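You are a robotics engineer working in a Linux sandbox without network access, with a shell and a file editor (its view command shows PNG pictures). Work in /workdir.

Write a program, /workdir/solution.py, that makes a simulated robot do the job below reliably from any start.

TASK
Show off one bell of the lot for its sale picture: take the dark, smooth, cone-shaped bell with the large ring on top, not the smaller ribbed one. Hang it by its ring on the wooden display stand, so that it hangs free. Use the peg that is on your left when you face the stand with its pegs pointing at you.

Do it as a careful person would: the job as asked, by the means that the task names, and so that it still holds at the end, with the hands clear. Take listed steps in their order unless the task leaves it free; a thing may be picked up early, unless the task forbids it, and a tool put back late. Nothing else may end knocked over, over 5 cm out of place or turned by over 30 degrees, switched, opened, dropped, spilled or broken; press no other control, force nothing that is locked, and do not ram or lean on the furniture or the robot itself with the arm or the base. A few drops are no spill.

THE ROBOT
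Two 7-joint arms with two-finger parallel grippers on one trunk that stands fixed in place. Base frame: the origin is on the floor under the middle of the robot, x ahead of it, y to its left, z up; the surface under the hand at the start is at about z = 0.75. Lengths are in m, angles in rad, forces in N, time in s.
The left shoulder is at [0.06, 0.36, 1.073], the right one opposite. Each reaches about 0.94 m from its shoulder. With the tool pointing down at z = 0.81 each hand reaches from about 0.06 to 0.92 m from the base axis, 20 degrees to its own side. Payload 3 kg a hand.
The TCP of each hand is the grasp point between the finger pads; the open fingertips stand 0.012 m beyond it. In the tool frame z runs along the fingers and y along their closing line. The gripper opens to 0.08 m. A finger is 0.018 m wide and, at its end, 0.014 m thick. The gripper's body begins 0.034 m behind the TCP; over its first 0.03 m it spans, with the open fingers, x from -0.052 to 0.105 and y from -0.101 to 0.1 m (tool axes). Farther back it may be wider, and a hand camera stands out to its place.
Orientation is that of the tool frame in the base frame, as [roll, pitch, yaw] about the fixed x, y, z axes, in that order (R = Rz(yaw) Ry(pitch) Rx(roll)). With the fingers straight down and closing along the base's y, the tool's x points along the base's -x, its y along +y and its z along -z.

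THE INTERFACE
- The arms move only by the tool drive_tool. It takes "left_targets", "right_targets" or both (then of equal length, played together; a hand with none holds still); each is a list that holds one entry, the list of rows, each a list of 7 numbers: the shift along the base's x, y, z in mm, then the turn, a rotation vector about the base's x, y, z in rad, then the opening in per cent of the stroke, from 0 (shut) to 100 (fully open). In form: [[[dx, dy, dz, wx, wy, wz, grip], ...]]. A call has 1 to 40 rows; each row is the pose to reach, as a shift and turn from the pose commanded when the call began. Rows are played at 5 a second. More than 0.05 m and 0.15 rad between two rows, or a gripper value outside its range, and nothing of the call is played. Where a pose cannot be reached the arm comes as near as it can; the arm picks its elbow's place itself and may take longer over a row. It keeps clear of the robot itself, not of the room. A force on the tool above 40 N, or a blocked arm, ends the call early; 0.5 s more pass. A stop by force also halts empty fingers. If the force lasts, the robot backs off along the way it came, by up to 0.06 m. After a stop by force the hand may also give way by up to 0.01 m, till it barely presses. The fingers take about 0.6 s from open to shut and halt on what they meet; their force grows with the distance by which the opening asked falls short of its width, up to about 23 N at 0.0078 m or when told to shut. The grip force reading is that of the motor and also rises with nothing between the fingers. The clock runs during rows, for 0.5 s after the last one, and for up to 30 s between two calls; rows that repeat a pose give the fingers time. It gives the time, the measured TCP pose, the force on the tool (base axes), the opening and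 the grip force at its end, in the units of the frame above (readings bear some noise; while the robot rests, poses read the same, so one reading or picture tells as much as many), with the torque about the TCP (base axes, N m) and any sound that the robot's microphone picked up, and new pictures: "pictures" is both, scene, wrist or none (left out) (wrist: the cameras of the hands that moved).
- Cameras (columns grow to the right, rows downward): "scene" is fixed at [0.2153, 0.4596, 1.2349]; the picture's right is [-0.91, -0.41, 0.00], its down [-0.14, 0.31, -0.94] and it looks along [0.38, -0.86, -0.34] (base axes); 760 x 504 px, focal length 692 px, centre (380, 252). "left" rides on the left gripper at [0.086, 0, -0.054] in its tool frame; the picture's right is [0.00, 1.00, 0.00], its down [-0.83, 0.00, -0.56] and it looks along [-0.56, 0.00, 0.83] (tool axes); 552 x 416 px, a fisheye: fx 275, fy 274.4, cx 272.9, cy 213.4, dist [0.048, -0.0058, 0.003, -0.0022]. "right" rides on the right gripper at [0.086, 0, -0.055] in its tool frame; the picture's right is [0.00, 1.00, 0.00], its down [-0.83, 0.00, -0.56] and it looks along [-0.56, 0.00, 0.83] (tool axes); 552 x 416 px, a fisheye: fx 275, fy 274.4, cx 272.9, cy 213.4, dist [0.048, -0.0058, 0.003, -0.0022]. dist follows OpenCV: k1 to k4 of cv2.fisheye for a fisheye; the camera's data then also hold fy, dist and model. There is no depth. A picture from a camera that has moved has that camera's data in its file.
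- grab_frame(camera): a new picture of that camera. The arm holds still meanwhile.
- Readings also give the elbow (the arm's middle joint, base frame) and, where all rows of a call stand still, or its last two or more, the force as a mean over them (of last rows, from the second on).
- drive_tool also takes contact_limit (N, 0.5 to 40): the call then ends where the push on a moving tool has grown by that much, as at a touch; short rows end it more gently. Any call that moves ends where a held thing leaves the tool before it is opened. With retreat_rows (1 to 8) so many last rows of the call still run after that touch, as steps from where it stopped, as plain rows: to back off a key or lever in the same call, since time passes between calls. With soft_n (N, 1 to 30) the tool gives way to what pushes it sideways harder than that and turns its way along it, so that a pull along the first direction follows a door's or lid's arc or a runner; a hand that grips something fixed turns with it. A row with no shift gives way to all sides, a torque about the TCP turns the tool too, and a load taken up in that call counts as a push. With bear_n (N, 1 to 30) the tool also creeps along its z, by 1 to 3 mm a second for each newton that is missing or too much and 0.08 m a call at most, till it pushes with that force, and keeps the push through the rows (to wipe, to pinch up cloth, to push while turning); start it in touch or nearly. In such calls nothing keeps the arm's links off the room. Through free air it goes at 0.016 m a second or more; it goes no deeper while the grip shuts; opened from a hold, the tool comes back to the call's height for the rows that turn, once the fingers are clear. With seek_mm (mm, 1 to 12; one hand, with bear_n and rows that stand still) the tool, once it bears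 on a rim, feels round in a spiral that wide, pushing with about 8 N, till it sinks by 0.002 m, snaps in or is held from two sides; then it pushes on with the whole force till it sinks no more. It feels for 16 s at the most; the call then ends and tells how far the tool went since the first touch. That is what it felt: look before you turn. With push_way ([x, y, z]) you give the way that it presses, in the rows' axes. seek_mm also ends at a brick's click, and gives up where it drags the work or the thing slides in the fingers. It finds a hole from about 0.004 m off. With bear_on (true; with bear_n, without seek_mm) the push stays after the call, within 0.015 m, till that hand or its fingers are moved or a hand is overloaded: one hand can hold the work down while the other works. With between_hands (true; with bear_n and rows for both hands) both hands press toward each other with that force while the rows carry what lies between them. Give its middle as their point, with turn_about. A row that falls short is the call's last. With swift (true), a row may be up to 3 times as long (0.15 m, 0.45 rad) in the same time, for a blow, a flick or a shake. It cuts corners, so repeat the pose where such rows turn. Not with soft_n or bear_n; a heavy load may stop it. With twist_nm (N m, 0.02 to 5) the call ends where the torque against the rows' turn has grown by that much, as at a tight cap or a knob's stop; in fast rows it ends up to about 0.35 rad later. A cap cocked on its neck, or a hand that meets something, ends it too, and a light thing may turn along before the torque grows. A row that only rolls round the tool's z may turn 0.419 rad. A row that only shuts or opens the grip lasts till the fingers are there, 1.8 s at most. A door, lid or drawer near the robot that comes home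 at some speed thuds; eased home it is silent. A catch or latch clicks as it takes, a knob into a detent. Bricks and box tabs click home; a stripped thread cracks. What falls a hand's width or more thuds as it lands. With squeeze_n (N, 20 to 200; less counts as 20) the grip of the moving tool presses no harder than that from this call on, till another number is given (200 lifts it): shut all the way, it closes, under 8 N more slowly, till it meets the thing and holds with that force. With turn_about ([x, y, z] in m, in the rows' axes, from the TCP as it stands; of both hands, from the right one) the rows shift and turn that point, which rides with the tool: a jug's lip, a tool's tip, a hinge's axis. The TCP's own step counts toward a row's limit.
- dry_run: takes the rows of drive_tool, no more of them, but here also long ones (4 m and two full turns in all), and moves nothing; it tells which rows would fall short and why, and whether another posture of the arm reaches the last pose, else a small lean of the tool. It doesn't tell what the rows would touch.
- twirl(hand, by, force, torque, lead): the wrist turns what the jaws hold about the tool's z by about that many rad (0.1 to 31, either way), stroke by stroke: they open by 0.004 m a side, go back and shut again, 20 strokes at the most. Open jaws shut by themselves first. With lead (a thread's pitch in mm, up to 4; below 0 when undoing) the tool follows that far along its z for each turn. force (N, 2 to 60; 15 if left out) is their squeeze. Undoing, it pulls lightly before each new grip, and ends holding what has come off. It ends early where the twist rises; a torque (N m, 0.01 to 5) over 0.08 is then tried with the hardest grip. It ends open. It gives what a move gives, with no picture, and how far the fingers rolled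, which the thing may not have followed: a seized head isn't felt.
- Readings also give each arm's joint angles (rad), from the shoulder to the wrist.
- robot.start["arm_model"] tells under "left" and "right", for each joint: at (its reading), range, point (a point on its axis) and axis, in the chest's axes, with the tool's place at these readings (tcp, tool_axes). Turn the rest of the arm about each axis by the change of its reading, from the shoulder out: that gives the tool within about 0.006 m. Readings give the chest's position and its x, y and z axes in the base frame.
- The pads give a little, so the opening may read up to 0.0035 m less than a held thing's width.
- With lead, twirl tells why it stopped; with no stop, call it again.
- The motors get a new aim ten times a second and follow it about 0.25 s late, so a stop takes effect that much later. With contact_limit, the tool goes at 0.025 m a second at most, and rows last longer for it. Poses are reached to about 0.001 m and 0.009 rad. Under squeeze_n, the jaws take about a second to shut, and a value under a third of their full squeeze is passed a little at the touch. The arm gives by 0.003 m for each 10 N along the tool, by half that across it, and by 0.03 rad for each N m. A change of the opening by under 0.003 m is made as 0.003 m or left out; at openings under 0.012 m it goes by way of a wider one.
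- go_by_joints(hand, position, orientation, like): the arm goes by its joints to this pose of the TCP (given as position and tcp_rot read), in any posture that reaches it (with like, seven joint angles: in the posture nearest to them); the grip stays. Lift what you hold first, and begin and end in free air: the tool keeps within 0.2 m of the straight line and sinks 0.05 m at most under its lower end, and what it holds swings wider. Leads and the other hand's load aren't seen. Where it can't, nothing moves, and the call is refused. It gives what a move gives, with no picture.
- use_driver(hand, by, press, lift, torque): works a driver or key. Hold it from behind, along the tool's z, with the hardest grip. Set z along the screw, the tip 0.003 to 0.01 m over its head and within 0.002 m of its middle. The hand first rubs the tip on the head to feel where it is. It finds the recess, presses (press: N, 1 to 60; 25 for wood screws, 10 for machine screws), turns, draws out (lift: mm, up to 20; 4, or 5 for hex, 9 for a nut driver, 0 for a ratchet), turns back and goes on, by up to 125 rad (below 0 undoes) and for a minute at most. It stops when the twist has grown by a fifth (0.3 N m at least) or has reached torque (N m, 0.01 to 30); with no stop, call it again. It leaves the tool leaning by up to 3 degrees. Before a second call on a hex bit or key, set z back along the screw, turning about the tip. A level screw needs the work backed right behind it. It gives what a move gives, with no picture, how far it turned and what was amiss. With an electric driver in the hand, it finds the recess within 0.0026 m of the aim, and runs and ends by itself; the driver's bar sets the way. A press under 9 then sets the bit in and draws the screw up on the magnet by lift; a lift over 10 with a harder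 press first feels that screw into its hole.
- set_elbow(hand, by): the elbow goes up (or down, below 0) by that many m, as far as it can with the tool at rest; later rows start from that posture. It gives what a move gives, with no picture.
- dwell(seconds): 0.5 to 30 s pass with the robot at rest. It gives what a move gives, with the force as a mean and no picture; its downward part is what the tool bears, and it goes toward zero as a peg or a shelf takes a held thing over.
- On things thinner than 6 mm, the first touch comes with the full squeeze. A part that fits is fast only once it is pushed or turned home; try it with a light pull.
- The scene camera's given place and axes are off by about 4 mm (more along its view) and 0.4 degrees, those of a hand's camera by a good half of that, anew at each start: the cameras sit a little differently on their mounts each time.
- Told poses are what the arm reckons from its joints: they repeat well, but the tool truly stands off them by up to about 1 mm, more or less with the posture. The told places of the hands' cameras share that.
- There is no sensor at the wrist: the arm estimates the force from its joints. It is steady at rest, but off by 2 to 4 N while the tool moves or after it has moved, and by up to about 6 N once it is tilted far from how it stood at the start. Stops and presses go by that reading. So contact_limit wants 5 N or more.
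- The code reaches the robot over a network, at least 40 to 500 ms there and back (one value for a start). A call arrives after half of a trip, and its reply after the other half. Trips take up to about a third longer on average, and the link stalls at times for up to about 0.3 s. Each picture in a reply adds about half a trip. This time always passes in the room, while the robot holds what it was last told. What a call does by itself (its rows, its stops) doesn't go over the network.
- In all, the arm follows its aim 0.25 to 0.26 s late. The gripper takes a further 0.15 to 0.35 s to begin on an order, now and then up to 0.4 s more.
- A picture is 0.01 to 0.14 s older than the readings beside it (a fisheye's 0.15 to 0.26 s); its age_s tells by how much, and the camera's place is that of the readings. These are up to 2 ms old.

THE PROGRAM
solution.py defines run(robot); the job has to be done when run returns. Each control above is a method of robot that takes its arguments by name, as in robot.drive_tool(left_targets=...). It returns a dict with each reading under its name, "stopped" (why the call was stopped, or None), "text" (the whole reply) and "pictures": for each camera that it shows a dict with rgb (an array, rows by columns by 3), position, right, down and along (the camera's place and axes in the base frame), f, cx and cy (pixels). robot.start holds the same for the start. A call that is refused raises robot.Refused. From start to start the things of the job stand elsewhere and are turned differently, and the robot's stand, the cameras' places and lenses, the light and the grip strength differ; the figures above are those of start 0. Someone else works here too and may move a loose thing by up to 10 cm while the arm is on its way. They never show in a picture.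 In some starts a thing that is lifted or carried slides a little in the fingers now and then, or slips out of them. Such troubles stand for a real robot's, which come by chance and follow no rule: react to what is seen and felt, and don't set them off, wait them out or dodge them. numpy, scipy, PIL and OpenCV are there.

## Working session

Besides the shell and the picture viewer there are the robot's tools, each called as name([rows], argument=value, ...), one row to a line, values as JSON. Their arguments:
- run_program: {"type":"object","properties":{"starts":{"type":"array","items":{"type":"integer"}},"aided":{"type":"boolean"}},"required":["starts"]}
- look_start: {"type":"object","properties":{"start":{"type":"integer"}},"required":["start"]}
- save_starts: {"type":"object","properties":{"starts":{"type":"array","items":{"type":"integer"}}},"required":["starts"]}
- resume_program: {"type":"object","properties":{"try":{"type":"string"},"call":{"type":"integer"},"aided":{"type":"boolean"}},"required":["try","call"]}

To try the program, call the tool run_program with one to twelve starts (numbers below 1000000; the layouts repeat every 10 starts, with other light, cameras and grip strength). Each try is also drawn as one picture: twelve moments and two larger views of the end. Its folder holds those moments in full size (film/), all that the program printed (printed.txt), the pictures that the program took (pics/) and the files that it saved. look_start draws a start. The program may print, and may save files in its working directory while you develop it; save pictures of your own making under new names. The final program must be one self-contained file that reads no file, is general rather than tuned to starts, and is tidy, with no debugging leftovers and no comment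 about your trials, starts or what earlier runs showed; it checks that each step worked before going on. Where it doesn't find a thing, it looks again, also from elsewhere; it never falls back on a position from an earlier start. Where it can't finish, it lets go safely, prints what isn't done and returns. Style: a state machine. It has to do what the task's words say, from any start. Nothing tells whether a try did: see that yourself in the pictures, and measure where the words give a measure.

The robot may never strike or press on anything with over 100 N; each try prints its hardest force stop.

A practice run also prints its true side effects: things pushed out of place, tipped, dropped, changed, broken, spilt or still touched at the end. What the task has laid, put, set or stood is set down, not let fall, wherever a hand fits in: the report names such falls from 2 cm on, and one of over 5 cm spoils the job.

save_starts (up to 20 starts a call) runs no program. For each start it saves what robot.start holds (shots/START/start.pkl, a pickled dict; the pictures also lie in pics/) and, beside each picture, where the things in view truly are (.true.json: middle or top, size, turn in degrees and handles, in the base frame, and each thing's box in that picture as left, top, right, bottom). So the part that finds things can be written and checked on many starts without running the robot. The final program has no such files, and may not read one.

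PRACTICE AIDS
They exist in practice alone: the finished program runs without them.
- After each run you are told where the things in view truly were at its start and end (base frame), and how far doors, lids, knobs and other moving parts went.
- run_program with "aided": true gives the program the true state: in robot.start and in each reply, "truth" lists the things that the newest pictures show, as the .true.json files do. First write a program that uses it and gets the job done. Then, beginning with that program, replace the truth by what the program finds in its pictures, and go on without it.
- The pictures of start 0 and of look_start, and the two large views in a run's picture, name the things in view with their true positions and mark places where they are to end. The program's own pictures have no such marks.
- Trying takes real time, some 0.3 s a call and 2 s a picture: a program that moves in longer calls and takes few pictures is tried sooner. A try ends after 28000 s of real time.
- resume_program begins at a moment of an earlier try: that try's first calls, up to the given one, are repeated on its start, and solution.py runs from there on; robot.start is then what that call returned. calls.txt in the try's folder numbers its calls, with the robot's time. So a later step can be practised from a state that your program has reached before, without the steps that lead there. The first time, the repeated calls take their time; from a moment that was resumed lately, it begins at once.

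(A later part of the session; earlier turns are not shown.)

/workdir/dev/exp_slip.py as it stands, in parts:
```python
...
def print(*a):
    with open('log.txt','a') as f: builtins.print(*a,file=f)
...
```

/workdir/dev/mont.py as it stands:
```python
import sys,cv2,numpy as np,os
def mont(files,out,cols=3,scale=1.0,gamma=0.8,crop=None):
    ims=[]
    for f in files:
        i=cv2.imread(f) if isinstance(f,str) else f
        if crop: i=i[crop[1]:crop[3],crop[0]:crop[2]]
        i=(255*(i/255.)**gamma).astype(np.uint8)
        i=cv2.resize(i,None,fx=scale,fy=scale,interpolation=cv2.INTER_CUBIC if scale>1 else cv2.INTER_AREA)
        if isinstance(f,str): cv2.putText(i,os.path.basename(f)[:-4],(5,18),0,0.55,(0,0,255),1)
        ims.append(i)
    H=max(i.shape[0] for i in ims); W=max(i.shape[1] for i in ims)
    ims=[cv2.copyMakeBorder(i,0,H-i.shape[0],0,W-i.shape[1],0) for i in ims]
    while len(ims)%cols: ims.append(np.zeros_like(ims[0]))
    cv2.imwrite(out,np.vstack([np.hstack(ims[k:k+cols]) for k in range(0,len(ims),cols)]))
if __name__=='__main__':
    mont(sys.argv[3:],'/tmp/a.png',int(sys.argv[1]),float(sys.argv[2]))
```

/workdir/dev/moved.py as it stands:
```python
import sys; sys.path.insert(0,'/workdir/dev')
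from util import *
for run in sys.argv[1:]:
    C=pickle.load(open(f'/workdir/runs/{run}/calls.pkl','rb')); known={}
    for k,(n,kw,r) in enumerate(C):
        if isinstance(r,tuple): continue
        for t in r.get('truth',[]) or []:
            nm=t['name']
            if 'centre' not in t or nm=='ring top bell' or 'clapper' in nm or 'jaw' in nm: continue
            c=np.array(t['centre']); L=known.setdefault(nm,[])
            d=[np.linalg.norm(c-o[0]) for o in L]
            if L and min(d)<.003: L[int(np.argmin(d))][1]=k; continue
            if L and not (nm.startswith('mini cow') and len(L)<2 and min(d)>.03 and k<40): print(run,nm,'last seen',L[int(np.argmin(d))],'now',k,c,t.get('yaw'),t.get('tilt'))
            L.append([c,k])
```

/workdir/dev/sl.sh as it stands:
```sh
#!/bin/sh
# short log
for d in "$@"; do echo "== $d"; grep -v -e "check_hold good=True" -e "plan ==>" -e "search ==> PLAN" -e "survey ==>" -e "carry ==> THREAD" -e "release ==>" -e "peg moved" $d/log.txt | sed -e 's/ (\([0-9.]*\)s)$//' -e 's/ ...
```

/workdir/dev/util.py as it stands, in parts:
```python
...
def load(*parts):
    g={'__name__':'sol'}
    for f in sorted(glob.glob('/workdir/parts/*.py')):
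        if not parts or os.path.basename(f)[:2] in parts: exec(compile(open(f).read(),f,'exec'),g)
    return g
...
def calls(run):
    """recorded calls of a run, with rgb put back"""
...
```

run_program(starts=[3,11,14,6], aided=true)

```text
start 3: the program ran to its end; ended at 166 s after 83 calls; force stops 0; side effects: none; picture: runs/018_start3/film.png
truly, at the start (base frame, m): ring top bell middle [0.843, 0.142, 0.774], turned 69.0 degrees; left peg of the display stand top [0.504, 0.054, 0.939], turned -24.0 degrees; ball can lid middle [0.729, 0.535, 0.957], turned -55.0 degrees; small chain bell middle [0.676, -0.131, 0.756], turned to -0.2 degrees (shut 0.0, open 360.0); medium chain bell middle [0.75, -0.153, 0.757], turned to -1.3 degrees (shut 0.0, open 360.0); tennis ball middle [0.73, 0.533, 0.918], turned -90.0 degrees; makeup brush middle [0.74, -0.37, 0.766], turned -10.0 degrees; bead chain middle [0.792, -0.227, 0.758], turned -90.0 degrees; large chain bell middle [0.783, -0.176, 0.759], turned to 0.3 degrees (shut 0.0, open 360.0); mini cow bell clip jaw middle [0.772, -0.086, 0.793], turned to -0.0 degrees (shut 0.0, open 32.0); mini cow bell clip middle [0.777, -0.085, 0.787], turned to -0.6 degrees (shut -55.0, open 55.0); postal scale middle [0.58, -0.48, 0.759], turned -90.0 degrees; brass turtle middle [0.583, 0.311, 0.757], turned -50.0 degrees; mini cow bell clip jaw middle [0.754, -0.049, 0.793], turned to -0.0 degrees (shut 0.0, open 32.0); flower handle bell middle [0.819, -0.118, 0.804], turned -86.0 degrees; mini cow bell clip middle [0.759, -0.048, 0.787], turned to -0.6 degrees (shut -55.0, open 55.0)
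truly, at the end (base frame, m): ring top bell middle [0.505, 0.056, 0.922], turned -164.0 degrees; left peg of the display stand top [0.504, 0.054, 0.939], turned -24.0 degrees; postal scale tare button middle [0.494, -0.535, 0.769], slid to -0.0 (shut 0.0, open 0.002); ball can lid middle [0.729, 0.535, 0.957], turned -55.0 degrees; large poly bag middle [0.563, 0.444, 0.752]; postal scale middle [0.58, -0.48, 0.759], turned -90.0 degrees; tennis ball middle [0.73, 0.533, 0.918], turned -90.0 degrees; pen middle [0.515, -0.625, 0.755], turned -30.0 degrees; brass turtle middle [0.583, 0.311, 0.757], turned -50.0 degrees
truly, parts that move: small chain bell turns from 0 (shut) to 360 (open) degrees: -0.2 at the start, -0.2 to -0.2 on the way, -0.2 at the end; medium chain bell turns from 0 (shut) to 360 (open) degrees: -1.3 at the start, -1.3 to -1.3 on the way, -1.3 at the end; large chain bell turns from 0 (shut) to 360 (open) degrees: 0.3 at the start, 0.3 to 0.3 on the way, 0.3 at the end; mini cow bell clip jaw turns from 0 (shut) to 32 (open) degrees: -0 at the start, -0 to -0 on the way, -0 at the end; mini cow bell clip turns from -55 (shut) to 55 (open) degrees: -0.6 at the start, -0.6 to -0.6 on the way, -0.6 at the end; mini cow bell clip jaw turns from 0 (shut) to 32 (open) degrees: -0 at the start, -0 to -0 on the way, -0 at the end; mini cow bell clip turns from -55 (shut) to 55 (open) degrees: -0.6 at the start, -0.6 to -0.6 on the way, -0.6 at the end; tiny chain bell turns from 0 (shut) to 360 (open) degrees: 0 at the start, 0 to 0 on the way, 0 at the end
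The bell hangs by its ring on the left peg.

start 11: the program ran to its end; ended at 223 s after 116 calls; force stops 0; side effects: none; picture: runs/018_start11/film.png
truly, at the start (base frame, m): ring top bell middle [0.902, 0.158, 0.774], turned 83.0 degrees; left peg of the display stand top [0.578, -0.152, 0.939], turned 114.0 degrees; display stand middle [0.556, -0.107, 0.849], turned 114.0 degrees; tiny string bell middle [0.613, 0.154, 0.761], turned to 0.1 degrees (shut 0.0, open 360.0); tiny chain bell middle [0.625, 0.017, 0.756], turned to 0.0 degrees (shut 0.0, open 360.0); postal scale middle [0.58, -0.43, 0.759], turned -90.0 degrees; postal scale tare button middle [0.494, -0.485, 0.769], slid to -0.0 (shut 0.0, open 0.002); brass turtle middle [0.583, 0.361, 0.757], turned -50.0 degrees; small string bell middle [0.74, 0.215, 0.764], turned to -3.0 degrees (shut 0.0, open 360.0); small chain bell clapper middle [0.663, -0.084, 0.753], turned to 0.0 degrees (shut -26.0, open 26.0); mini cow bell clip jaw middle [0.754, 0.001, 0.793], turned to -0.0 degrees (shut 0.0, open 32.0); small chain bell middle [0.676, -0.081, 0.756], turned to -0.2 degrees (shut 0.0, open 360.0)
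truly, at the end (base frame, m): ring top bell middle [0.576, -0.153, 0.922], turned 118.0 degrees; left peg of the display stand top [0.578, -0.152, 0.939], turned 114.0 degrees; postal scale tare button middle [0.494, -0.485, 0.769], slid to -0.0 (shut 0.0, open 0.002); pen middle [0.515, -0.575, 0.755], turned -30.0 degrees; postal scale middle [0.58, -0.43, 0.759], turned -90.0 degrees; large poly bag middle [0.563, 0.494, 0.752]; ball can lid middle [0.729, 0.585, 0.957], turned -55.0 degrees; brass turtle middle [0.583, 0.361, 0.757], turned -50.0 degrees; tennis ball middle [0.73, 0.583, 0.918], turned -90.0 degrees
truly, parts that move: tiny string bell turns from 0 (shut) to 360 (open) degrees: 0.1 at the start, 0.1 to 0.1 on the way, 0.1 at the end; tiny chain bell turns from 0 (shut) to 360 (open) degrees: 0 at the start, 0 to 0 on the way, 0 at the end; postal scale tare button slides from 0 (shut) to 2 (open) mm: -0 at the start, -0 to -0 on the way, -0 at the end; small string bell turns from 0 (shut) to 360 (open) degrees: -3 at the start, -3 to -3 on the way, -3 at the end; small chain bell clapper turns from -26 (shut) to 26 (open) degrees: 0 at the start, 0 to 0 on the way, 0 at the end; mini cow bell clip jaw turns from 0 (shut) to 32 (open) degrees: -0 at the start, -0 to -0 on the way, -0 at the end; small chain bell turns from 0 (shut) to 360 (open) degrees: -0.2 at the start, -0.2 to -0.2 on the way, -0.2 at the end; mini cow bell clip jaw turns from 0 (shut) to 32 (open) degrees: -0 at the start, -0 to -0 on the way, -0 at the end
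The bell hangs by its ring on the left peg.

start 14: the program ran to its end; ended at 115 s after 64 calls; force stops 0; side effects: none; picture: runs/018_start14/film.png
truly, at the start (base frame, m): ring top bell middle [0.895, 0.129, 0.774], turned -90.0 degrees; left peg of the display stand top [0.45, 0.034, 0.939], turned 41.0 degrees; ball can lid middle [0.729, 0.535, 0.957], turned -55.0 degrees; tennis ball middle [0.73, 0.533, 0.918], turned -90.0 degrees; brass turtle middle [0.583, 0.311, 0.757], turned -50.0 degrees; small chain bell middle [0.676, -0.131, 0.756], turned to -0.2 degrees (shut 0.0, open 360.0); mini cow bell clip jaw middle [0.772, -0.086, 0.793], turned to -0.0 degrees (shut 0.0, open 32.0); medium chain bell middle [0.75, -0.153, 0.757], turned to -1.3 degrees (shut 0.0, open 360.0); mini cow bell clip middle [0.777, -0.085, 0.787], turned to -0.6 degrees (shut -55.0, open 55.0); mini cow bell clip jaw middle [0.754, -0.049, 0.793], turned to -0.0 degrees (shut 0.0, open 32.0); large chain bell middle [0.783, -0.176, 0.759], turned to 0.3 degrees (shut 0.0, open 360.0); bead chain middle [0.792, -0.227, 0.758], turned -90.0 degrees; mini cow bell clip middle [0.759, -0.048, 0.787], turned to -0.6 degrees (shut -55.0, open 55.0); flower handle bell middle [0.819, -0.118, 0.804], turned -86.0 degrees; makeup brush middle [0.74, -0.37, 0.766], turned -10.0 degrees; display stand middle [0.487, 0.068, 0.849], turned 41.0 degrees
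truly, at the end (base frame, m): ring top bell middle [0.449, 0.035, 0.922], turned -144.0 degrees; left peg of the display stand top [0.45, 0.034, 0.939], turned 41.0 degrees; postal scale tare button middle [0.494, -0.535, 0.769], slid to -0.0 (shut 0.0, open 0.002); ball can lid middle [0.729, 0.535, 0.957], turned -55.0 degrees; large poly bag middle [0.563, 0.444, 0.752]; postal scale middle [0.58, -0.48, 0.759], turned -90.0 degrees; tennis ball middle [0.73, 0.533, 0.918], turned -90.0 degrees; pen middle [0.515, -0.625, 0.755], turned -30.0 degrees; brass turtle middle [0.583, 0.311, 0.757], turned -50.0 degrees; brass fish middle [0.569, 0.612, 0.757], turned -70.0 degrees
truly, parts that move: small chain bell turns from 0 (shut) to 360 (open) degrees: -0.2 at the start, -0.2 to -0.2 on the way, -0.2 at the end; mini cow bell clip jaw turns from 0 (shut) to 32 (open) degrees: -0 at the start, -0 to -0 on the way, -0 at the end; medium chain bell turns from 0 (shut) to 360 (open) degrees: -1.3 at the start, -1.3 to -1.3 on the way, -1.3 at the end; mini cow bell clip turns from -55 (shut) to 55 (open) degrees: -0.6 at the start, -0.6 to -0.6 on the way, -0.6 at the end; mini cow bell clip jaw turns from 0 (shut) to 32 (open) degrees: -0 at the start, -0 to -0 on the way, -0 at the end; large chain bell turns from 0 (shut) to 360 (open) degrees: 0.3 at the start, 0.3 to 0.3 on the way, 0.3 at the end; mini cow bell clip turns from -55 (shut) to 55 (open) degrees: -0.6 at the start, -0.6 to -0.6 on the way, -0.6 at the end; tiny chain bell turns from 0 (shut) to 360 (open) degrees: 0 at the start, 0 to 0 on the way, 0 at the end
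The bell hangs by its ring on the left peg.

start 6: the program ran to its end; ended at 145 s after 63 calls; force stops 0; side effects: none; picture: runs/018_start6/film.png
truly, at the start (base frame, m): ring top bell middle [0.77, 0.202, 0.774], turned -93.0 degrees; left peg of the display stand top [0.429, -0.057, 0.939], turned -43.0 degrees; display stand middle [0.467, -0.09, 0.849], turned -43.0 degrees; tiny string bell middle [0.613, 0.104, 0.761], turned to 0.1 degrees (shut 0.0, open 360.0); brass turtle middle [0.583, 0.311, 0.757], turned -50.0 degrees; small chain bell middle [0.676, -0.131, 0.756], turned to -0.2 degrees (shut 0.0, open 360.0); tiny chain bell middle [0.625, -0.033, 0.756], turned to 0.0 degrees (shut 0.0, open 360.0); small string bell middle [0.74, 0.165, 0.764], turned to -3.0 degrees (shut 0.0, open 360.0); postal scale middle [0.58, -0.48, 0.759], turned -90.0 degrees; postal scale tare button middle [0.494, -0.535, 0.769], slid to -0.0 (shut 0.0, open 0.002); medium chain bell middle [0.75, -0.153, 0.757], turned to -1.3 degrees (shut 0.0, open 360.0)
truly, at the end (base frame, m): ring top bell middle [0.431, -0.055, 0.921], turned 6.0 degrees; left peg of the display stand top [0.429, -0.059, 0.939], turned -28.0 degrees; postal scale tare button middle [0.494, -0.535, 0.769], slid to -0.0 (shut 0.0, open 0.002); ball can lid middle [0.729, 0.535, 0.957], turned -55.0 degrees; large poly bag middle [0.563, 0.444, 0.752]; postal scale middle [0.58, -0.48, 0.759], turned -90.0 degrees; tennis ball middle [0.73, 0.533, 0.918], turned -90.0 degrees; pen middle [0.515, -0.625, 0.755], turned -30.0 degrees; brass turtle middle [0.583, 0.311, 0.757], turned -50.0 degrees
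truly, parts that move: tiny string bell turns from 0 (shut) to 360 (open) degrees: 0.1 at the start, 0.1 to 0.1 on the way, 0.1 at the end; small chain bell turns from 0 (shut) to 360 (open) degrees: -0.2 at the start, -0.2 to -0.2 on the way, -0.2 at the end; tiny chain bell turns from 0 (shut) to 360 (open) degrees: 0 at the start, 0 to 0 on the way, 0 at the end; small string bell turns from 0 (shut) to 360 (open) degrees: -3 at the start, -3 to -3 on the way, -3 at the end; postal scale tare button slides from 0 (shut) to 2 (open) mm: -0 at the start, -0 to -0 on the way, -0 at the end; medium chain bell turns from 0 (shut) to 360 (open) degrees: -1.3 at the start, -1.3 to -1.3 on the way, -1.3 at the end; mini cow bell clip jaw turns from 0 (shut) to 32 (open) degrees: -0 at the start, -0 to -0 on the way, -0 at the end; mini cow bell clip turns from -55 (shut) to 55 (open) degrees: -0.6 at the start, -0.6 to -0.6 on the way, -0.6 at the end
The bell hangs by its ring on the left peg.
```

```bash
cd /workdir && for s in 3 11 14 6; do dev/sl.sh runs/018_start$s | grep -v 'spot .*None' | cut -c1-150 | head -50; done; python dev/moved.py 018_start3 018_start11 018_start14 018_start6
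```

```text
== runs/018_start3
[27] calibrate left stand [549.8  34.1 750. ] tilt 0 mount [-0.5 -1.2 -1.2  2.4 -1.8 -3.9]
[33] inspect spot [0.842 0.141] -> [842.8 141.  749.8] tilt 0
[33] grasp left RING_FACES STAND cost 3.12 pick 3.12 pitch -10 roll 0 yaw -141 in [-0.02 -0.02  0.15]
[39] grasp left RING_EDGES HANG cost 2.99 pick 2.24 pitch -40 roll 0 yaw 159 in [-0.   -0.    0.07]
[44] setback the bell was not where it had been seen
[44] take ==> SEARCH t=78 left w=0.0360 TRUE [0.767, 0.124, 0.774] y68 t0
[58] inspect spot [0.767 0.123] -> [767.1 123.4 749.3] tilt 0
[58] grasp left RING_EDGES HANG cost 1.15 pick 0.97 pitch -5 roll -0 yaw -23 in [ 0.01 -0.    0.07]
[70] take ==> CARRY t=132 left w=0.0140 TRUE [0.767, 0.124, 0.774] y68 t0
[70] route held: 33 rows, bell low mm 8 12 17 23 8 8 8 8 8 8 8 8 14 44 103 120 156
[72] route held: 3 rows, bell low mm 156 156
  [77] STOP stopped in row 6 (left hand): the held thing left the tool
  dropped near [0.503 0.053 0.933] w 0.0123
[77] thread raised Dropped: the bell slipped out of the fingers
[80] recover ==> VERIFY t=160 left w=0.0224 TRUE [0.505, 0.056, 0.922] y-164 t1
[82] hanging_bell 0.86 [0.84 0.98 0.8 ] depth 26.7 miss [-0.3 -0.2 -1.9]
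[82] verify ==> DONE t=162 left w=0.0224 TRUE [0.505, 0.056, 0.922] y-164 t1
[83] finish DONE
== runs/018_start11
[29] calibrate left stand [ 555.3 -108.2  749.9] tilt 0 mount [ 0.7  1.3 -3.   5.5  0.6  0.1]
[36] inspect spot [0.901 0.157] -> [901.9 156.8 749. ] tilt 1
[36] grasp left RING_EDGES HANG cost 1.80 pick 1.55 pitch -24 roll 0 yaw -179 in [ 0.   -0.    0.07]
[41] setback the bell was not where it had been seen
[41] take ==> SEARCH t=68 left w=0.0361 TRUE [0.84, 0.173, 0.774] y77 t0
[55] inspect spot [0.84  0.172] -> [840.1 172.2 749.3] tilt 0
[55] grasp left RING_FACES STAND cost 3.14 pick 3.14 pitch 10 roll 0 yaw -72 in [0.   0.   0.07]
[60] grasp left RING_FACES STAND cost 3.09 pick 3.09 pitch 10 roll 0 yaw -72 in [0.   0.   0.07]
[73] take ==> SET_DOWN t=131 left w=0.0038 TRUE [0.841, 0.171, 0.774] y104 t0
[73] route held: 15 rows, bell low mm 8 8 8 8 8 8 8 16
[75] route held: 1 rows, bell low mm 16
  [78] STOP stopped in row 5 (left hand): the force on the tool changed by as much as was asked; the commanded pose now lies on the row's line, as far
[80] set_down ==> SEARCH t=149 left w=0.0258 TRUE [0.431, 0.156, 0.774] y108 t0
[93] inspect spot [0.431 0.155] -> [430.3 154.8 749.2] tilt 0
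[93] grasp left RING_EDGES HANG cost 0.04 pick 0.01 pitch -5 roll -0 yaw -163 in [-0.    0.    0.07]
[104] take ==> CARRY t=193 left w=0.0141 TRUE [0.431, 0.155, 0.774] y108 t0
[104] route held: 20 rows, bell low mm 8 8 8 8 8 8 23 49 105 130
[109] thread ==> RELEASE t=207 left w=0.0137 TRUE [0.576, -0.153, 0.922] y118 t2
[114] hanging_bell 0.98 [0.97 1.   1.  ] depth 26.4 miss [-0.  -0.1 -1.3]
[114] verify ==> DONE t=216 left w=0.0357 TRUE [0.576, -0.153, 0.922] y118 t1
[116] finish DONE
== runs/018_start14
[26] calibrate left stand [486.9  67.7 750.1] tilt 0 mount [-2.3  1.2  7.1  2.1 -1.6  0.3]
[33] inspect spot [0.894 0.128] -> [894.4 128.7 749.4] tilt 0
[33] grasp left RING_EDGES HANG cost 4.91 pick 4.71 pitch -30 roll 0 yaw -164 in [ 0.   -0.    0.07]
[39] grasp left RING_EDGES HANG cost 2.22 pick 2.06 pitch -25 roll 0 yaw -172 in [ 0.   -0.    0.07]
[51] take ==> CARRY t=82 left w=0.0138 TRUE [0.895, 0.129, 0.774] y-90 t0
[51] route held: 29 rows, bell low mm 9 8 12 20 8 14 8 8 8 8 8 8 76 120 154
[56] thread ==> RELEASE t=97 left w=0.0135 TRUE [0.447, 0.037, 0.922] y-142 t11
[61] hanging_bell 0.99 [0.99 1.   0.96] depth 26.3 miss [-0.  -0.2 -1.6]
[61] verify ==> DONE t=106 left w=0.0356 TRUE [0.449, 0.035, 0.922] y-144 t0
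[64] finish DONE
== runs/018_start6
[29] calibrate left stand [466.9 -90.3 750.1] tilt 0 mount [ 2.2 -1.7  3.7 -0.9 -0.3 -0.5]
[36] propped_bell_at 0.83 [769.9 201.8 749.3] tilt 1
[36] inspect spot [0.77  0.202] -> [769.9 201.8 749.3] tilt 0
[36] grasp left RING_EDGES HANG cost 1.05 pick 0.89 pitch -5 roll -0 yaw 1 in [ 0.   -0.    0.07]
[49] take ==> CARRY t=100 left w=0.0138 TRUE [0.77, 0.202, 0.774] y-94 t1
[49] route held: 55 rows, bell low mm 30 62 12 8 8 8 8 8 8 8 8 8 8 8 8 8 8 8 8 13 48 95 134 137 149 194 202 156
[52] route held: 1 rows, bell low mm 156
  [57] STOP stopped in row 5 (left hand): the held thing left the tool
  dropped near [ 0.43  -0.057  0.939] w 0.019
[57] thread raised Dropped: the bell slipped out of the fingers
[60] recover ==> VERIFY t=137 left w=0.0216 TRUE [0.431, -0.055, 0.921] y6 t1
[62] hanging_bell 0.90 [0.85 0.97 0.98] depth 28.2 miss [-0.2 -0.2 -2.4]
[62] verify ==> DONE t=140 left w=0.0216 TRUE [0.431, -0.055, 0.921] y6 t1
[63] finish DONE
018_start3 tennis ball last seen [array([0.73 , 0.533, 0.918]), 16] now 16 [0.73  0.533 0.786] -90.0 0
018_start3 tennis ball last seen [array([0.73 , 0.533, 0.786]), 17] now 18 [0.728 0.537 0.852] -90.0 0
018_start11 tennis ball last seen [array([0.73 , 0.583, 0.918]), 17] now 17 [0.73  0.583 0.786] -90.0 0
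018_start11 tennis ball last seen [array([0.73 , 0.583, 0.786]), 18] now 19 [0.728 0.587 0.852] -90.0 0
018_start14 tennis ball last seen [array([0.73 , 0.533, 0.918]), 8] now 15 [0.73  0.533 0.786] -90.0 0
018_start14 tennis ball last seen [array([0.73 , 0.533, 0.786]), 16] now 17 [0.728 0.537 0.852] -90.0 0
018_start6 tennis ball last seen [array([0.73 , 0.533, 0.918]), 17] now 17 [0.73  0.533 0.786] -90.0 0
018_start6 tennis ball last seen [array([0.73 , 0.533, 0.786]), 18] now 19 [0.728 0.537 0.852] -90.0 0
018_start6 display stand last seen [array([ 0.467, -0.09 ,  0.849]), 56] now 57 [ 0.463 -0.094  0.849] -49.0 0
018_start6 display stand last seen [array([ 0.467, -0.09 ,  0.849]), 56] now 58 [ 0.474 -0.081  0.849] -28.0 0
```

View /workdir/runs/018_start6/film.png

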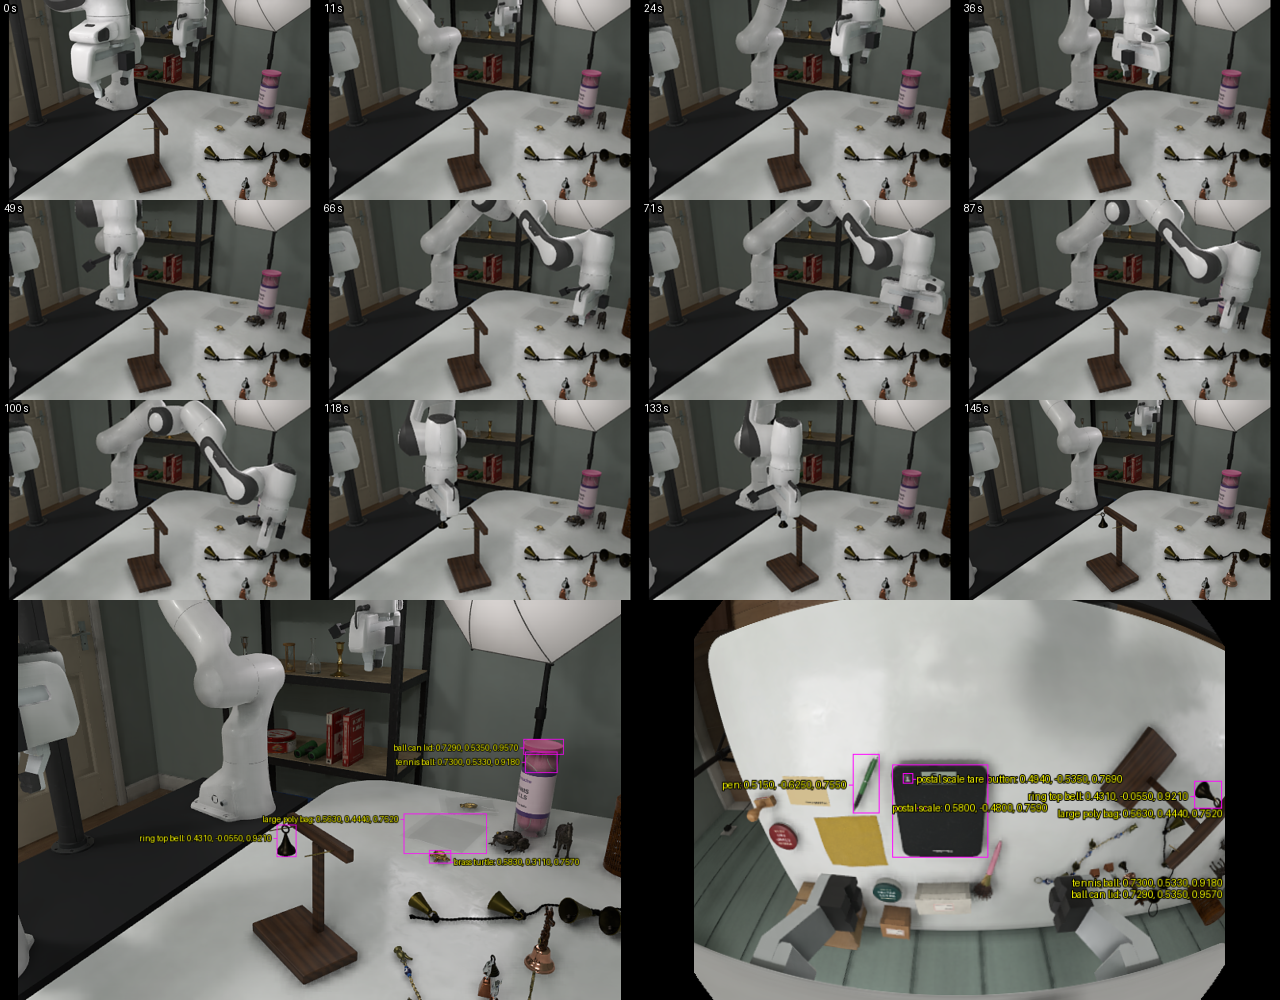

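```bash
cd /workdir && tail -12 runs/018_start6/calls.txt | cut -c1-260; cat /tmp/a2.py; python /tmp/a2.py 018_start6 52 62; cat dev/util.py
```

```text
52 118.5 s grab_frame
53 124.1 s drive_tool
54 124.6 s grab_frame
55 127.4 s drive_tool
56 127.9 s grab_frame
57 130.6 s drive_tool
58 132.6 s dwell
59 135.1 s drive_tool
60 137.3 s drive_tool
61 140.3 s dwell
62 140.7 s grab_frame
63 145.0 s drive_tool
import sys; sys.path.insert(0,'/workdir/dev')
from util import *
np.set_printoptions(precision=2,suppress=True,linewidth=200)
C=pickle.load(open(f'/workdir/runs/{sys.argv[1]}/calls.pkl','rb')); R=dict(C[0][2])
for k,(n,kw,rep) in enumerate(C):
    if isinstance(rep,tuple): continue
    R.update(rep)
    if int(sys.argv[2])<=k<=int(sys.argv[3]) and n!='grab_frame':
        s='left' if ('left_targets' in kw or kw.get('hand')=='left') else 'right'
        print(k,n[:5],s[0],'t%.1f'%R['time_s'],np.round(R[s+'_position'],3).tolist(),np.array(R[s+'_tcp_rot']),np.array(R[s+'_joint angles']),np.array(R[s+'_elbow']),'w',R[s+'_grip_width'])
53 drive l t124.1 [0.388, -0.102, 0.948] [ 3.1  -0.07 -2.25] [ 0.48  0.25  0.46  2.11 -0.04  0.83  1.84] [0.17 0.26 1.36] w 0.0133
55 drive l t127.4 [0.42, -0.068, 0.943] [ 3.1  -0.07 -2.25] [ 0.43  0.23  0.43  2.14 -0.03  0.82  1.76] [0.18 0.27 1.36] w 0.0133
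57 drive l t130.6 [0.43, -0.057, 0.939] [ 3.1  -0.07 -2.25] [ 0.41  0.23  0.42  2.15 -0.02  0.81  1.73] [0.18 0.27 1.36] w 0.019
58 dwell r t132.6 [0.361, -0.45, 1.121] [-3.14  0.   -3.14] [-0.05 -0.81 -0.2   2.64 -0.14  1.3  -0.15] [-0.11 -0.37  1.35] w 0.0801
59 drive l t135.1 [0.43, -0.057, 0.94] [ 3.1  -0.07 -2.25] [ 0.41  0.23  0.42  2.15 -0.02  0.81  1.73] [0.18 0.27 1.36] w 0.0216
60 drive l t137.3 [0.42, -0.068, 0.998] [ 3.1  -0.07 -2.25] [0.42 0.14 0.44 2.1  0.01 0.94 1.74] [0.15 0.28 1.38] w 0.0216
61 dwell r t140.3 [0.361, -0.45, 1.121] [-3.14  0.   -3.14] [-0.05 -0.81 -0.2   2.64 -0.14  1.3  -0.15] [-0.11 -0.37  1.35] w 0.0801
import sys,json,glob,re,os
sys.path.insert(0,'/workdir/dev'); 
import numpy as np, cv2
from mont import mont
def load(*parts):
    g={'__name__':'sol'}
    for f in sorted(glob.glob('/workdir/parts/*.py')):
        if not parts or os.path.basename(f)[:2] in parts: exec(compile(open(f).read(),f,'exec'),g)
    return g
def loadpic(path):
    path=re.sub(r'\.(png|json)$','',path)
    d=json.load(open(path+'.json')); d['rgb']=cv2.imread(path+'.png')[:,:,::-1].copy(); return d
def mkview(g,path,mount=None,width=0.08):
    d=loadpic(path); mount=np.zeros(6) if mount is None else mount
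    if 'scene' in path: return g['View'](d,mount)
    A=np.array([d['right'],d['down'],d['along']]).T
    s=0.563;c=0.8264
    At=np.array([[0,1,0],[-c,0,-s],[-s,0,c]]).T
    R=A@At.T; u,_,vt=np.linalg.svd(R); R=u@vt
    tool=g['Pose'](np.array(d['position'])-R@[0.086,0,-0.054],R)
    return g['View'](d,mount,tool,width)
def draw(g,v,items,centre=None,r=None,size=400,gamma=0.7):
    """items: (shape,pose)"""
    pts=[]
    for sh,po in items:
        p,n,pa=sh.outline(po.local(v.camera.p),0.0008); pts.append(v.project(po.apply(p)))
    if centre is None:
        a=np.vstack(pts); centre=(a.min(0)+a.max(0))/2; r=r or max(a.max(0)-a.min(0))/2*1.4+4
    k=size/2/r; M=np.array([[k,0,size/2-k*centre[0]],[0,k,size/2-k*centre[1]]])
    im=(np.clip(v.rgb[:,:,::-1]*.85,0,1)**gamma*255).astype(np.uint8); im[~v.usable]=im[~v.usable]*.6+np.array([90,0,0])
    im=cv2.warpAffine(im,M,(size,size),flags=cv2.INTER_CUBIC)
    for P in pts:
        for u in P@M[:,:2].T+M[:,2]: cv2.circle(im,(int(u[0]*16),int(u[1]*16)),14,(0,255,0),-1,cv2.LINE_AA,4)
    return im
import pickle
def calls(run):
    """recorded calls of a run, with rgb put back"""
    C=pickle.load(open(f'/workdir/runs/{run}/calls.pkl','rb'))
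    files=[f for f in sorted(glob.glob(f'/workdir/runs/{run}/pics/*.png'),key=lambda f:int(os.path.basename(f).split('_')[0]))]
    first=[f for f in files if os.path.basename(f).startswith('000_')]; rest=[f for f in files if f not in first]
    for k,(name,kw,rep) in enumerate(C):
        if isinstance(rep,tuple): continue
        for cam,p in rep['pictures'].items():
            if k==0: f=[f for f in first if cam in f][0]
            else: f=rest.pop(0); assert cam in f,(f,cam)
            p['file']=f
    return C
def runviews(g,run):
    C=calls(run); R=dict(C[0][2]); arms={s:g['Arm'](None,s,R) for s in('left','right')}; V=[]; T={}
    for k,(name,kw,rep) in enumerate(C):
        if isinstance(rep,tuple): continue
        for t in rep.get('truth',[]) or []: T[t['name']]=t
        if name=='grab_frame':
            a=arms.get(kw['camera'])
            if a is None: continue
            p=rep['pictures'][a.side]; p['rgb']=cv2.imread(p['file'])[:,:,::-1].copy()
            v=g['View'](p,a.mount,a.pose,a.width); v.side=a.side; v.call=k; v.file=p['file']; v.truth=dict(T); V.append(v)
        elif name!='dry_run': R.update(rep)
    return arms,V,T
def mapimg(m):
    h=np.clip((m.clutter-.75)/.15,0,1)
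    im=cv2.applyColorMap((h*255).astype(np.uint8),cv2.COLORMAP_JET); im[m.clutter<.7501]=255; im[(m.clutter<.7501)&(m.room==0)]=215; im[~m.on_table]=150; im[m.clutter>2]=60
    im[m.skyline>np.maximum(m.clutter,.7501)]=(40,80,120)
    return np.ascontiguousarray(im[::-1,::-1])
def someviews(g,run,lo,hi):
    C=calls(run); R=dict(C[0][2]); arms={s:g['Arm'](None,s,R) for s in('left','right')}; V=[]; T={}
    L=open(f'/workdir/runs/{run}/log.txt').read()
    for m in re.finditer(r'calibrate (\w+) .*mount \[(.*)\]',L): arms[m[1]].mount[:]=np.array(m[2].split(),float)/1000
    for k,(name,kw,rep) in enumerate(C[:hi+1]):
        if isinstance(rep,tuple): continue
        for t in rep.get('truth',[]) or []: T[t['name']]=t
        if name=='grab_frame':
            if k<lo: continue
            a=arms.get(kw['camera']); p=rep['pictures'][a.side]; p['rgb']=cv2.imread(p['file'])[:,:,::-1].copy()
            v=g['View'](p,a.mount,a.pose,a.width); v.side=a.side; v.call=k; v.file=p['file']; v.truth=dict(T); V.append(v)
        elif name!='dry_run': R.update(rep)
    m=re.findall(r'calibrate \w+ stand \[(.*?)\]',L)[0]; st=T['display stand']
    stand=g['Pose'](np.array(m.split(),float)/1000,g['turn'](np.radians(st['yaw'])*g['Z']))
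    return arms,V,T,stand
def scene(g,name,run=None):
    """bell, planner and arms from a pickled map"""
    bp,bR,sp,sR,d=pickle.load(open(f'/tmp/{name}.pkl','rb')); m=g['TableMap'].__new__(g['TableMap']); m.__dict__.update(d); m.stand=g['Pose'](sp,sR); m.grown={}
    R=dict(pickle.load(open(f'/workdir/runs/{run or name}/calls.pkl','rb'))[0][2]); arms=[g['Arm'](None,s,R) for s in('left','right')]
    return g['Pose'](bp,bR),g['Planner'](arms,m),arms
```

```bash
cd /workdir && cat parts/60_arm.py
```

```text
# -------------------------------------------------------------------- arms

TURN_STEP = 0.11    # from row to row


class Blocked(Exception):
    """A move met something or fell short."""


class Dropped(Exception):
    """The bell left the fingers."""


def tool_axes(yaw, lean=(0, 0, 0)):
    """Fingers down and camera toward the robot, then turned by yaw and by the level vector lean."""
    return turn(lean) @ turn(np.multiply.outer(yaw, Z)) @ np.diag([-1.0, 1.0, -1.0])


def yaw_and_lean(R):
    lean = unit(np.cross(R[:, 2], Z)) * angle_between(R[:, 2], -Z)
    back = turn(-lean) @ -R[:, 0]
    return math.atan2(back[1], back[0]), lean


def wrap(angle, middle=0.0):
    return (angle - middle + math.pi) % (2 * math.pi) - math.pi + middle


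def line(a, b, step, spin=0.0):
    """Poses from a (left out) to b; of the ways to turn, the one whose yaw is nearest to spin."""
    (yaw_a, lean_a), (yaw_b, lean_b) = yaw_and_lean(a.R), yaw_and_lean(b.R)
    spin = wrap(yaw_b - yaw_a, spin)
    swing = math.hypot(spin, np.linalg.norm(lean_b - lean_a))
    count = max(1, math.ceil(max(np.linalg.norm(b.p - a.p) / step, swing / TURN_STEP)))
    return [Pose(a.p + t * (b.p - a.p), tool_axes(yaw_a + t * spin, lean_a + t * (lean_b - lean_a)))
            for t in np.arange(1, count + 1) / count]


def polyline(corners, step):
    return [pose for a, b in zip(corners, corners[1:]) for pose in line(a, b, step)]


def places_and_frames(poses):
    return np.array([pose.p for pose in poses]), np.array([pose.R for pose in poses])


def rows_between(path, step):
    """How many rows each piece of the path needs."""
    places, frames = places_and_frames(path)
    turns = np.linalg.norm(turn_vector(frames[1:] @ frames[:-1].transpose(0, 2, 1)), axis=1)
    return np.maximum(np.linalg.norm(np.diff(places, axis=0), axis=1) / step, turns / TURN_STEP)


def respaced(path, step):
    """Poses along a path (its start left out) that lie up to a row apart and cut none of its corners."""
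    path = path[:1] + polyline(path, step / 3)
    kept, first = [], 0
    for last in range(2, len(path)):
        chord = unit(path[last].p - path[first].p)
        bulge = max(np.linalg.norm(np.cross(pose.p - path[first].p, chord)) for pose in path[first:last])
        if bulge > 0.003 or rows_between([path[first], path[last]], step)[0] > 1.2:
            first = last - 1
            kept.append(path[first])
    return kept + path[-1:]


class Arm:
    """One arm: its kinematics, its moves and its hand camera."""

    STRETCHED_ELBOW = 0.47
    SHOULDER_RANGE = 2.4    # beyond it, the arm swings its elbow out to spare the shoulder's joints
    LINK_RADIUS = 0.055
    # The forearm bows inward near the wrist: distances back from the wrist, and inward.
    FOREARM = [(0, 0), (0, 0.075), (0.05, 0.065), (0.10, 0.055), (0.15, 0.04), (0.19, 0.02), (0.22, 0), (0.27, 0),
               (0.32, 0), (0.38, 0)]

    def __init__(self, robot, side, readings):
        self.robot, self.side, self.readings = robot, side, readings
        self.sign = 1 if side == "left" else -1
        model = readings["arm_model"][side]
        chest = Pose(readings["chest position"], np.transpose(readings["chest axes"]))
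        self.zero = np.array(model["at"])
        self.zero_tool = self.pose
        self.pivots = chest.apply(np.array(model["point"]))
        self.axes = unit(np.array(model["axis"]) @ chest.R.T)
        self.low, self.high = np.transpose(model["range"])
        self.low[3] = self.STRETCHED_ELBOW
        self.shoulder = self.pivots[0]
        self.rest = Pose([0.36, 0.45 * self.sign, 1.12], tool_axes(0))
        self.mount = np.zeros(6)
        self.calibrated = False
        self.opening = STROKE
        self.holding = False

    @property
    def pose(self):
        angles = self.readings[self.side + "_tcp_rot"]
        return Pose(self.readings[self.side + "_position"], Rotation.from_euler("xyz", angles).as_matrix())

    @property
    def joints(self):
        return np.array(self.readings[self.side + "_joint angles"])

    @property
    def width(self):
        return self.readings[self.side + "_grip_width"]

    @property
    def gripping(self):
        return self.width > LEAST_HELD_WIDTH and self.readings[self.side + "_grip_force"] > 4

    @property
    def twisted(self):
        """Whether the upper arm has rolled so far that the elbow no longer stays up."""
        return abs(self.joints[2]) > 1.3

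    def span(self, points):
        """Level distance from the shoulder."""
        return np.linalg.norm(points[..., :2] - self.shoulder[:2], axis=-1)

    def bearing(self, point):
        return math.atan2(point[1] - self.shoulder[1], point[0] - self.shoulder[0])

    def chain(self, joints):
        """For rows of joint angles: the joints' pivots and axes, and the tool's place and axes."""
        R, p = np.tile(np.eye(3), (len(joints), 1, 1)), np.zeros((len(joints), 3))
        pivots, axes = [], []
        for pivot, axis, angles in zip(self.pivots, self.axes, (joints - self.zero).T):
            pivots.append(R @ pivot + p)
            axes.append(R @ axis)
            R = R @ Rotation.from_rotvec(np.outer(angles, axis)).as_matrix()
            p = pivots[-1] - R @ pivot
        return np.stack(pivots, 1), np.stack(axes, 1), R @ self.zero_tool.p + p, R @ self.zero_tool.R

    def solve(self, poses):
        """Elbow-up joint angles for the poses, and which of them are reached with room to spare."""
        bearings = np.array([self.bearing(t.p - 0.2 * t.R[:, 2]) for t in poses])
        yaws = np.array([yaw_and_lean(t.R)[0] for t in poses])
        joints = np.tile([0.0, 0.4, 0.0, 1.6, 0.0, 1.14, 0.0], (len(poses), 1))
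        joints[:, 0] = -self.sign * bearings
        joints[:, 6] = wrap(self.sign * (yaws - bearings), (self.low[6] + self.high[6]) / 2)
        joints, miss = self.descend(joints, *places_and_frames(poses), 18)
        return joints, (miss < 0.001) & (self.overrun(joints, 0.12) == 0)

    def descend(self, joints, places, frames, rounds):
        """Take the tool to the places and frames by the least turns of the joints. Tells how far it stays off."""
        for count in itertools.count():
            pivots, axes, p, R = self.chain(joints)
            error = np.c_[places - p, 0.3 * turn_vector(frames @ R.transpose(0, 2, 1))]
            if count == rounds or np.abs(error).max() < 0.0005:
                return joints, np.abs(error).max(1)
            rates = np.concatenate([np.cross(axes, p[:, None] - pivots), 0.3 * axes], axis=2)
            step = rates @ np.linalg.solve(rates.transpose(0, 2, 1) @ rates + 1e-4 * np.eye(6), error[..., None])
            joints = joints + step[..., 0] / np.maximum(1, np.abs(step).max(1) / 0.4)
            joints[:, :3] = np.clip(joints[:, :3], -self.SHOULDER_RANGE, self.SHOULDER_RANGE)

    def overrun(self, joints, reserve):
        """By how much the joints come nearer to the ends of their ranges than reserve."""
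        return np.abs(joints - np.clip(joints, self.low + reserve, self.high - reserve)).sum(-1)

    def predict(self, places, frames, rounds):
        """The joint angles along each of some paths from where the arm is, and how far each path overtaxes it."""
        path, strain = [np.tile(self.joints, (len(places), 1))], 0
        for k in range(places.shape[1]):
            joints, miss = self.descend(path[-1], places[:, k], frames[:, k], rounds)
            strain = strain + 30 * np.maximum(0, miss - 0.002) + self.overrun(joints, 0.03)
            path.append(joints)
        return np.stack(path[1:], 1), strain

    def spin_to(self, pose):
        """About how far the hand yaws on its way to pose if its wrist stays within its range."""
        roll = self.solve([pose])[0][0, 6] - self.joints[6]
        return self.sign * roll + self.bearing(pose.p) - self.bearing(self.pose.p)

    def links(self, joints):
        """Middles of balls of LINK_RADIUS that fill the elbow, the forearm and the wrist."""
        pivots, axes, _, frames = self.chain(joints)
        elbow, wrist, last = pivots[:, 3], pivots[:, 5], pivots[:, 6]
        corner = last + frames[:, :, 2] * ((wrist - last) * frames[:, :, 2]).sum(1, keepdims=True)
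        forearm = [wrist + self.sign * (back * axes[:, 4] - inward * axes[:, 5]) for back, inward in self.FOREARM]
        ends = [elbow - 0.05 * axes[:, 3], elbow + 0.05 * axes[:, 3], corner, (corner + wrist) / 2]
        return np.stack(forearm + ends, 1)

    def play(self, rows, **options):
        rows = [[float(v) for v in row] + [100 * self.opening / STROKE] for row in rows]
        reply = self.robot.drive_tool(**{self.side + "_targets": [rows]}, **options)
        self.readings.update(reply)
        if self.holding and (not self.gripping or "left the tool" in (reply["stopped"] or "")):
            self.holding = False
            raise Dropped("the bell slipped out of the fingers")
        if reply["stopped"]:
            raise Blocked(reply["stopped"])

    def follow(self, poses, **options):
        """Drive the tool through closely spaced poses."""
        while poses:
            start, rows = self.pose, []
            for pose in poses[:36]:
                rows.append(np.r_[1000 * (pose.p - start.p), turn_vector(pose.R @ start.R.T)])
                if np.linalg.norm(rows[-1][3:]) > 1.6:
                    break
            self.play(rows + rows[-1:], **options)
            goal, poses = poses[len(rows) - 1], poses[len(rows):]
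            askew = np.linalg.norm(turn_vector(goal.R @ self.pose.R.T))
            if np.linalg.norm(goal.p - self.pose.p) > 0.005 or askew > 0.025:
                raise Blocked("the arm fell short of its aim")

    def move(self, pose, step=0.04, **options):
        """Drive the tool straight to pose."""
        near = np.linalg.norm(turn_vector(pose.R @ self.pose.R.T)) < 0.2
        self.follow(line(self.pose, pose, step, 0.0 if near else self.spin_to(pose)), **options)

    def set_fingers(self, opening):
        self.opening = opening
        self.holding = False
        self.play(np.zeros((6, 6)), squeeze_n=20)

    def close_fingers(self):
        """Grip, then aim the jaws only a little under the width, so that they can't flick a slipping thing away."""
        self.set_fingers(0.0)
        if self.width > 0.013:
            self.opening = max(0.0121, self.width - 0.0035)

    def raise_elbow(self):
        """Bring the elbow back up where it has swung out to a side."""
        joints, reached = self.solve([self.pose])
        upright, actual = self.chain(np.vstack([joints, self.joints]))[0][:, 3]
        if reached[0] and np.linalg.norm(upright - actual) > 0.03:
            self.readings.update(self.robot.set_elbow(hand=self.side, by=0.15))

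    def untwist(self):
        """In free air, swing the arm back into the elbow-up posture."""
        self.readings.update(self.robot.go_by_joints(
            hand=self.side, position=self.readings[self.side + "_position"],
            orientation=self.readings[self.side + "_tcp_rot"], like=self.solve([self.pose])[0][0].tolist()))

    def wait(self, seconds):
        self.readings.update(self.robot.dwell(seconds=seconds))

    def look(self):
        picture = self.robot.grab_frame(camera=self.side)["pictures"][self.side]
        return View(picture, self.mount, self.pose, self.width)
```

```bash
cd /workdir && cat > /tmp/b1.py <<'E'
import sys,pickle,numpy as np
C=pickle.load(open(f'/workdir/runs/{sys.argv[1]}/calls.pkl','rb'))
for k in range(int(sys.argv[2]),int(sys.argv[3])+1):
    n,kw,rep=C[k]
    if isinstance(rep,tuple): print(k,n,rep); continue
    rows=kw.get('left_targets') or kw.get('right_targets')
    print(k,n,{a:b for a,b in kw.items() if 'targets' not in a}, len(rows[0]) if rows else '', np.round(rows[0][-1],2).tolist() if rows else '')
    if n!='grab_frame':
        print('   ',rep.get('stopped'),{a:rep[a] for a in rep if a.startswith('left_') and a[5:] in('force','grip_width','grip_force','position')}, [l for l in rep['text'].split('\n') if 'sound' in l or 'heard' in l])
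    for t in rep.get('truth',[]) or []:
        if t['name'] in('ring top bell','display stand','left peg of the display stand'): print('      ',t['name'],t.get('middle',t.get('top')),t.get('yaw'),t.get('tilt'))
E
python /tmp/b1.py 018_start6 55 60; python /tmp/b1.py 018_start3 75 80
```

```text
55 drive_tool {} 8 [31.51, 34.53, -4.97, 0.0, -0.0, -0.0, 15.12]
    None {'left_position': [0.42, -0.0681, 0.9427], 'left_force': [0.6, -2.3, -0.8], 'left_grip_width': 0.0133, 'left_grip_force': 18.9} []
       ring top bell None -58.0 0
       left peg of the display stand [0.429, -0.057, 0.939] -43.0 None
       display stand None -43.0 0
56 grab_frame {'camera': 'left'}  
       ring top bell None -58.0 0
       left peg of the display stand [0.429, -0.057, 0.939] -43.0 None
       display stand None -43.0 0
57 drive_tool {} 5 [9.76, 10.87, -4.16, -0.0, 0.01, -0.0, 15.12]
    stopped in row 5 (left hand): the held thing left the tool; the commanded pose is now the measured one {'left_position': [0.4297, -0.0571, 0.9394], 'left_force': [1.0, 0.6, -1.1], 'left_grip_width': 0.019, 'left_grip_force': 0.1} []
       ring top bell None -26.0 4
       left peg of the display stand [0.429, -0.057, 0.939] -49.0 None
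       display stand None -49.0 0
58 dwell {'seconds': 1.0}  
    None {'left_position': [0.4297, -0.0572, 0.9395], 'left_force': [0.8, 0.4, -1.1], 'left_grip_width': 0.0117, 'left_grip_force': 0.0} []
       ring top bell None 6.0 2
       left peg of the display stand [0.429, -0.059, 0.939] -28.0 None
       display stand None -28.0 0
59 drive_tool {'squeeze_n': 20} 6 [0.0, 0.0, 0.0, 0.0, 0.0, 0.0, 27.12]
    None {'left_position': [0.4297, -0.0572, 0.9395], 'left_force': [0.8, 0.5, -1.2], 'left_grip_width': 0.0216, 'left_grip_force': 0.0} []
       ring top bell None 6.0 1
       left peg of the display stand [0.429, -0.059, 0.939] -28.0 None
       display stand None -28.0 0
60 drive_tool {} 6 [-9.7, -10.9, 58.2, 0.01, -0.01, 0.0, 27.12]
    None {'left_position': [0.4202, -0.0682, 0.9977], 'left_force': [1.5, -0.9, -1.0], 'left_grip_width': 0.0216, 'left_grip_force': 0.0} []
       ring top bell None 6.0 1
       left peg of the display stand [0.429, -0.059, 0.939] -28.0 None
       display stand None -28.0 0
75 drive_tool {} 8 [17.88, 40.83, -4.05, -0.01, -0.0, -0.0, 15.12]
    None {'left_position': [0.4969, 0.0387, 0.939], 'left_force': [-1.0, 0.4, -1.8], 'left_grip_width': 0.0133, 'left_grip_force': 18.8} []
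       ring top bell None 157.0 1
       left peg of the display stand [0.504, 0.054, 0.939] -24.0 None
       display stand None -24.0 0
76 grab_frame {'camera': 'left'}  
       ring top bell None 157.0 1
       left peg of the display stand [0.504, 0.054, 0.939] -24.0 None
       display stand None -24.0 0
77 drive_tool {} 6 [6.1, 13.78, -4.83, 0.0, 0.0, 0.01, 15.12]
    stopped in row 6 (left hand): the held thing left the tool; the commanded pose is now the measured one {'left_position': [0.5031, 0.0528, 0.9327], 'left_force': [-2.0, 0.8, -2.1], 'left_grip_width': 0.0123, 'left_grip_force': 0.1} []
       ring top bell None -163.0 3
       left peg of the display stand [0.504, 0.054, 0.939] -24.0 None
       display stand None -24.0 0
78 dwell {'seconds': 1.0}  
    None {'left_position': [0.503, 0.0529, 0.9328], 'left_force': [-2.1, 1.2, -2.4], 'left_grip_width': 0.0123, 'left_grip_force': 0.0} []
       ring top bell None -164.0 1
       left peg of the display stand [0.504, 0.054, 0.939] -24.0 None
       display stand None -24.0 0
79 drive_tool {'squeeze_n': 20} 6 [0.0, 0.0, 0.0, 0.0, 0.0, 0.0, 27.88]
    None {'left_position': [0.503, 0.0529, 0.9328], 'left_force': [-2.0, 1.3, -2.4], 'left_grip_width': 0.0224, 'left_grip_force': 0.1} []
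       ring top bell None -164.0 1
       left peg of the display stand [0.504, 0.054, 0.939] -24.0 None
       display stand None -24.0 0
80 drive_tool {} 6 [-6.1, -14.2, 61.2, 0.0, -0.01, -0.0, 27.88]
    None {'left_position': [0.4972, 0.0382, 0.9938], 'left_force': [-1.6, 1.6, -4.1], 'left_grip_width': 0.0224, 'left_grip_force': 0.1} []
       ring top bell None -164.0 1
       left peg of the display stand [0.504, 0.054, 0.939] -24.0 None
       display stand None -24.0 0
```

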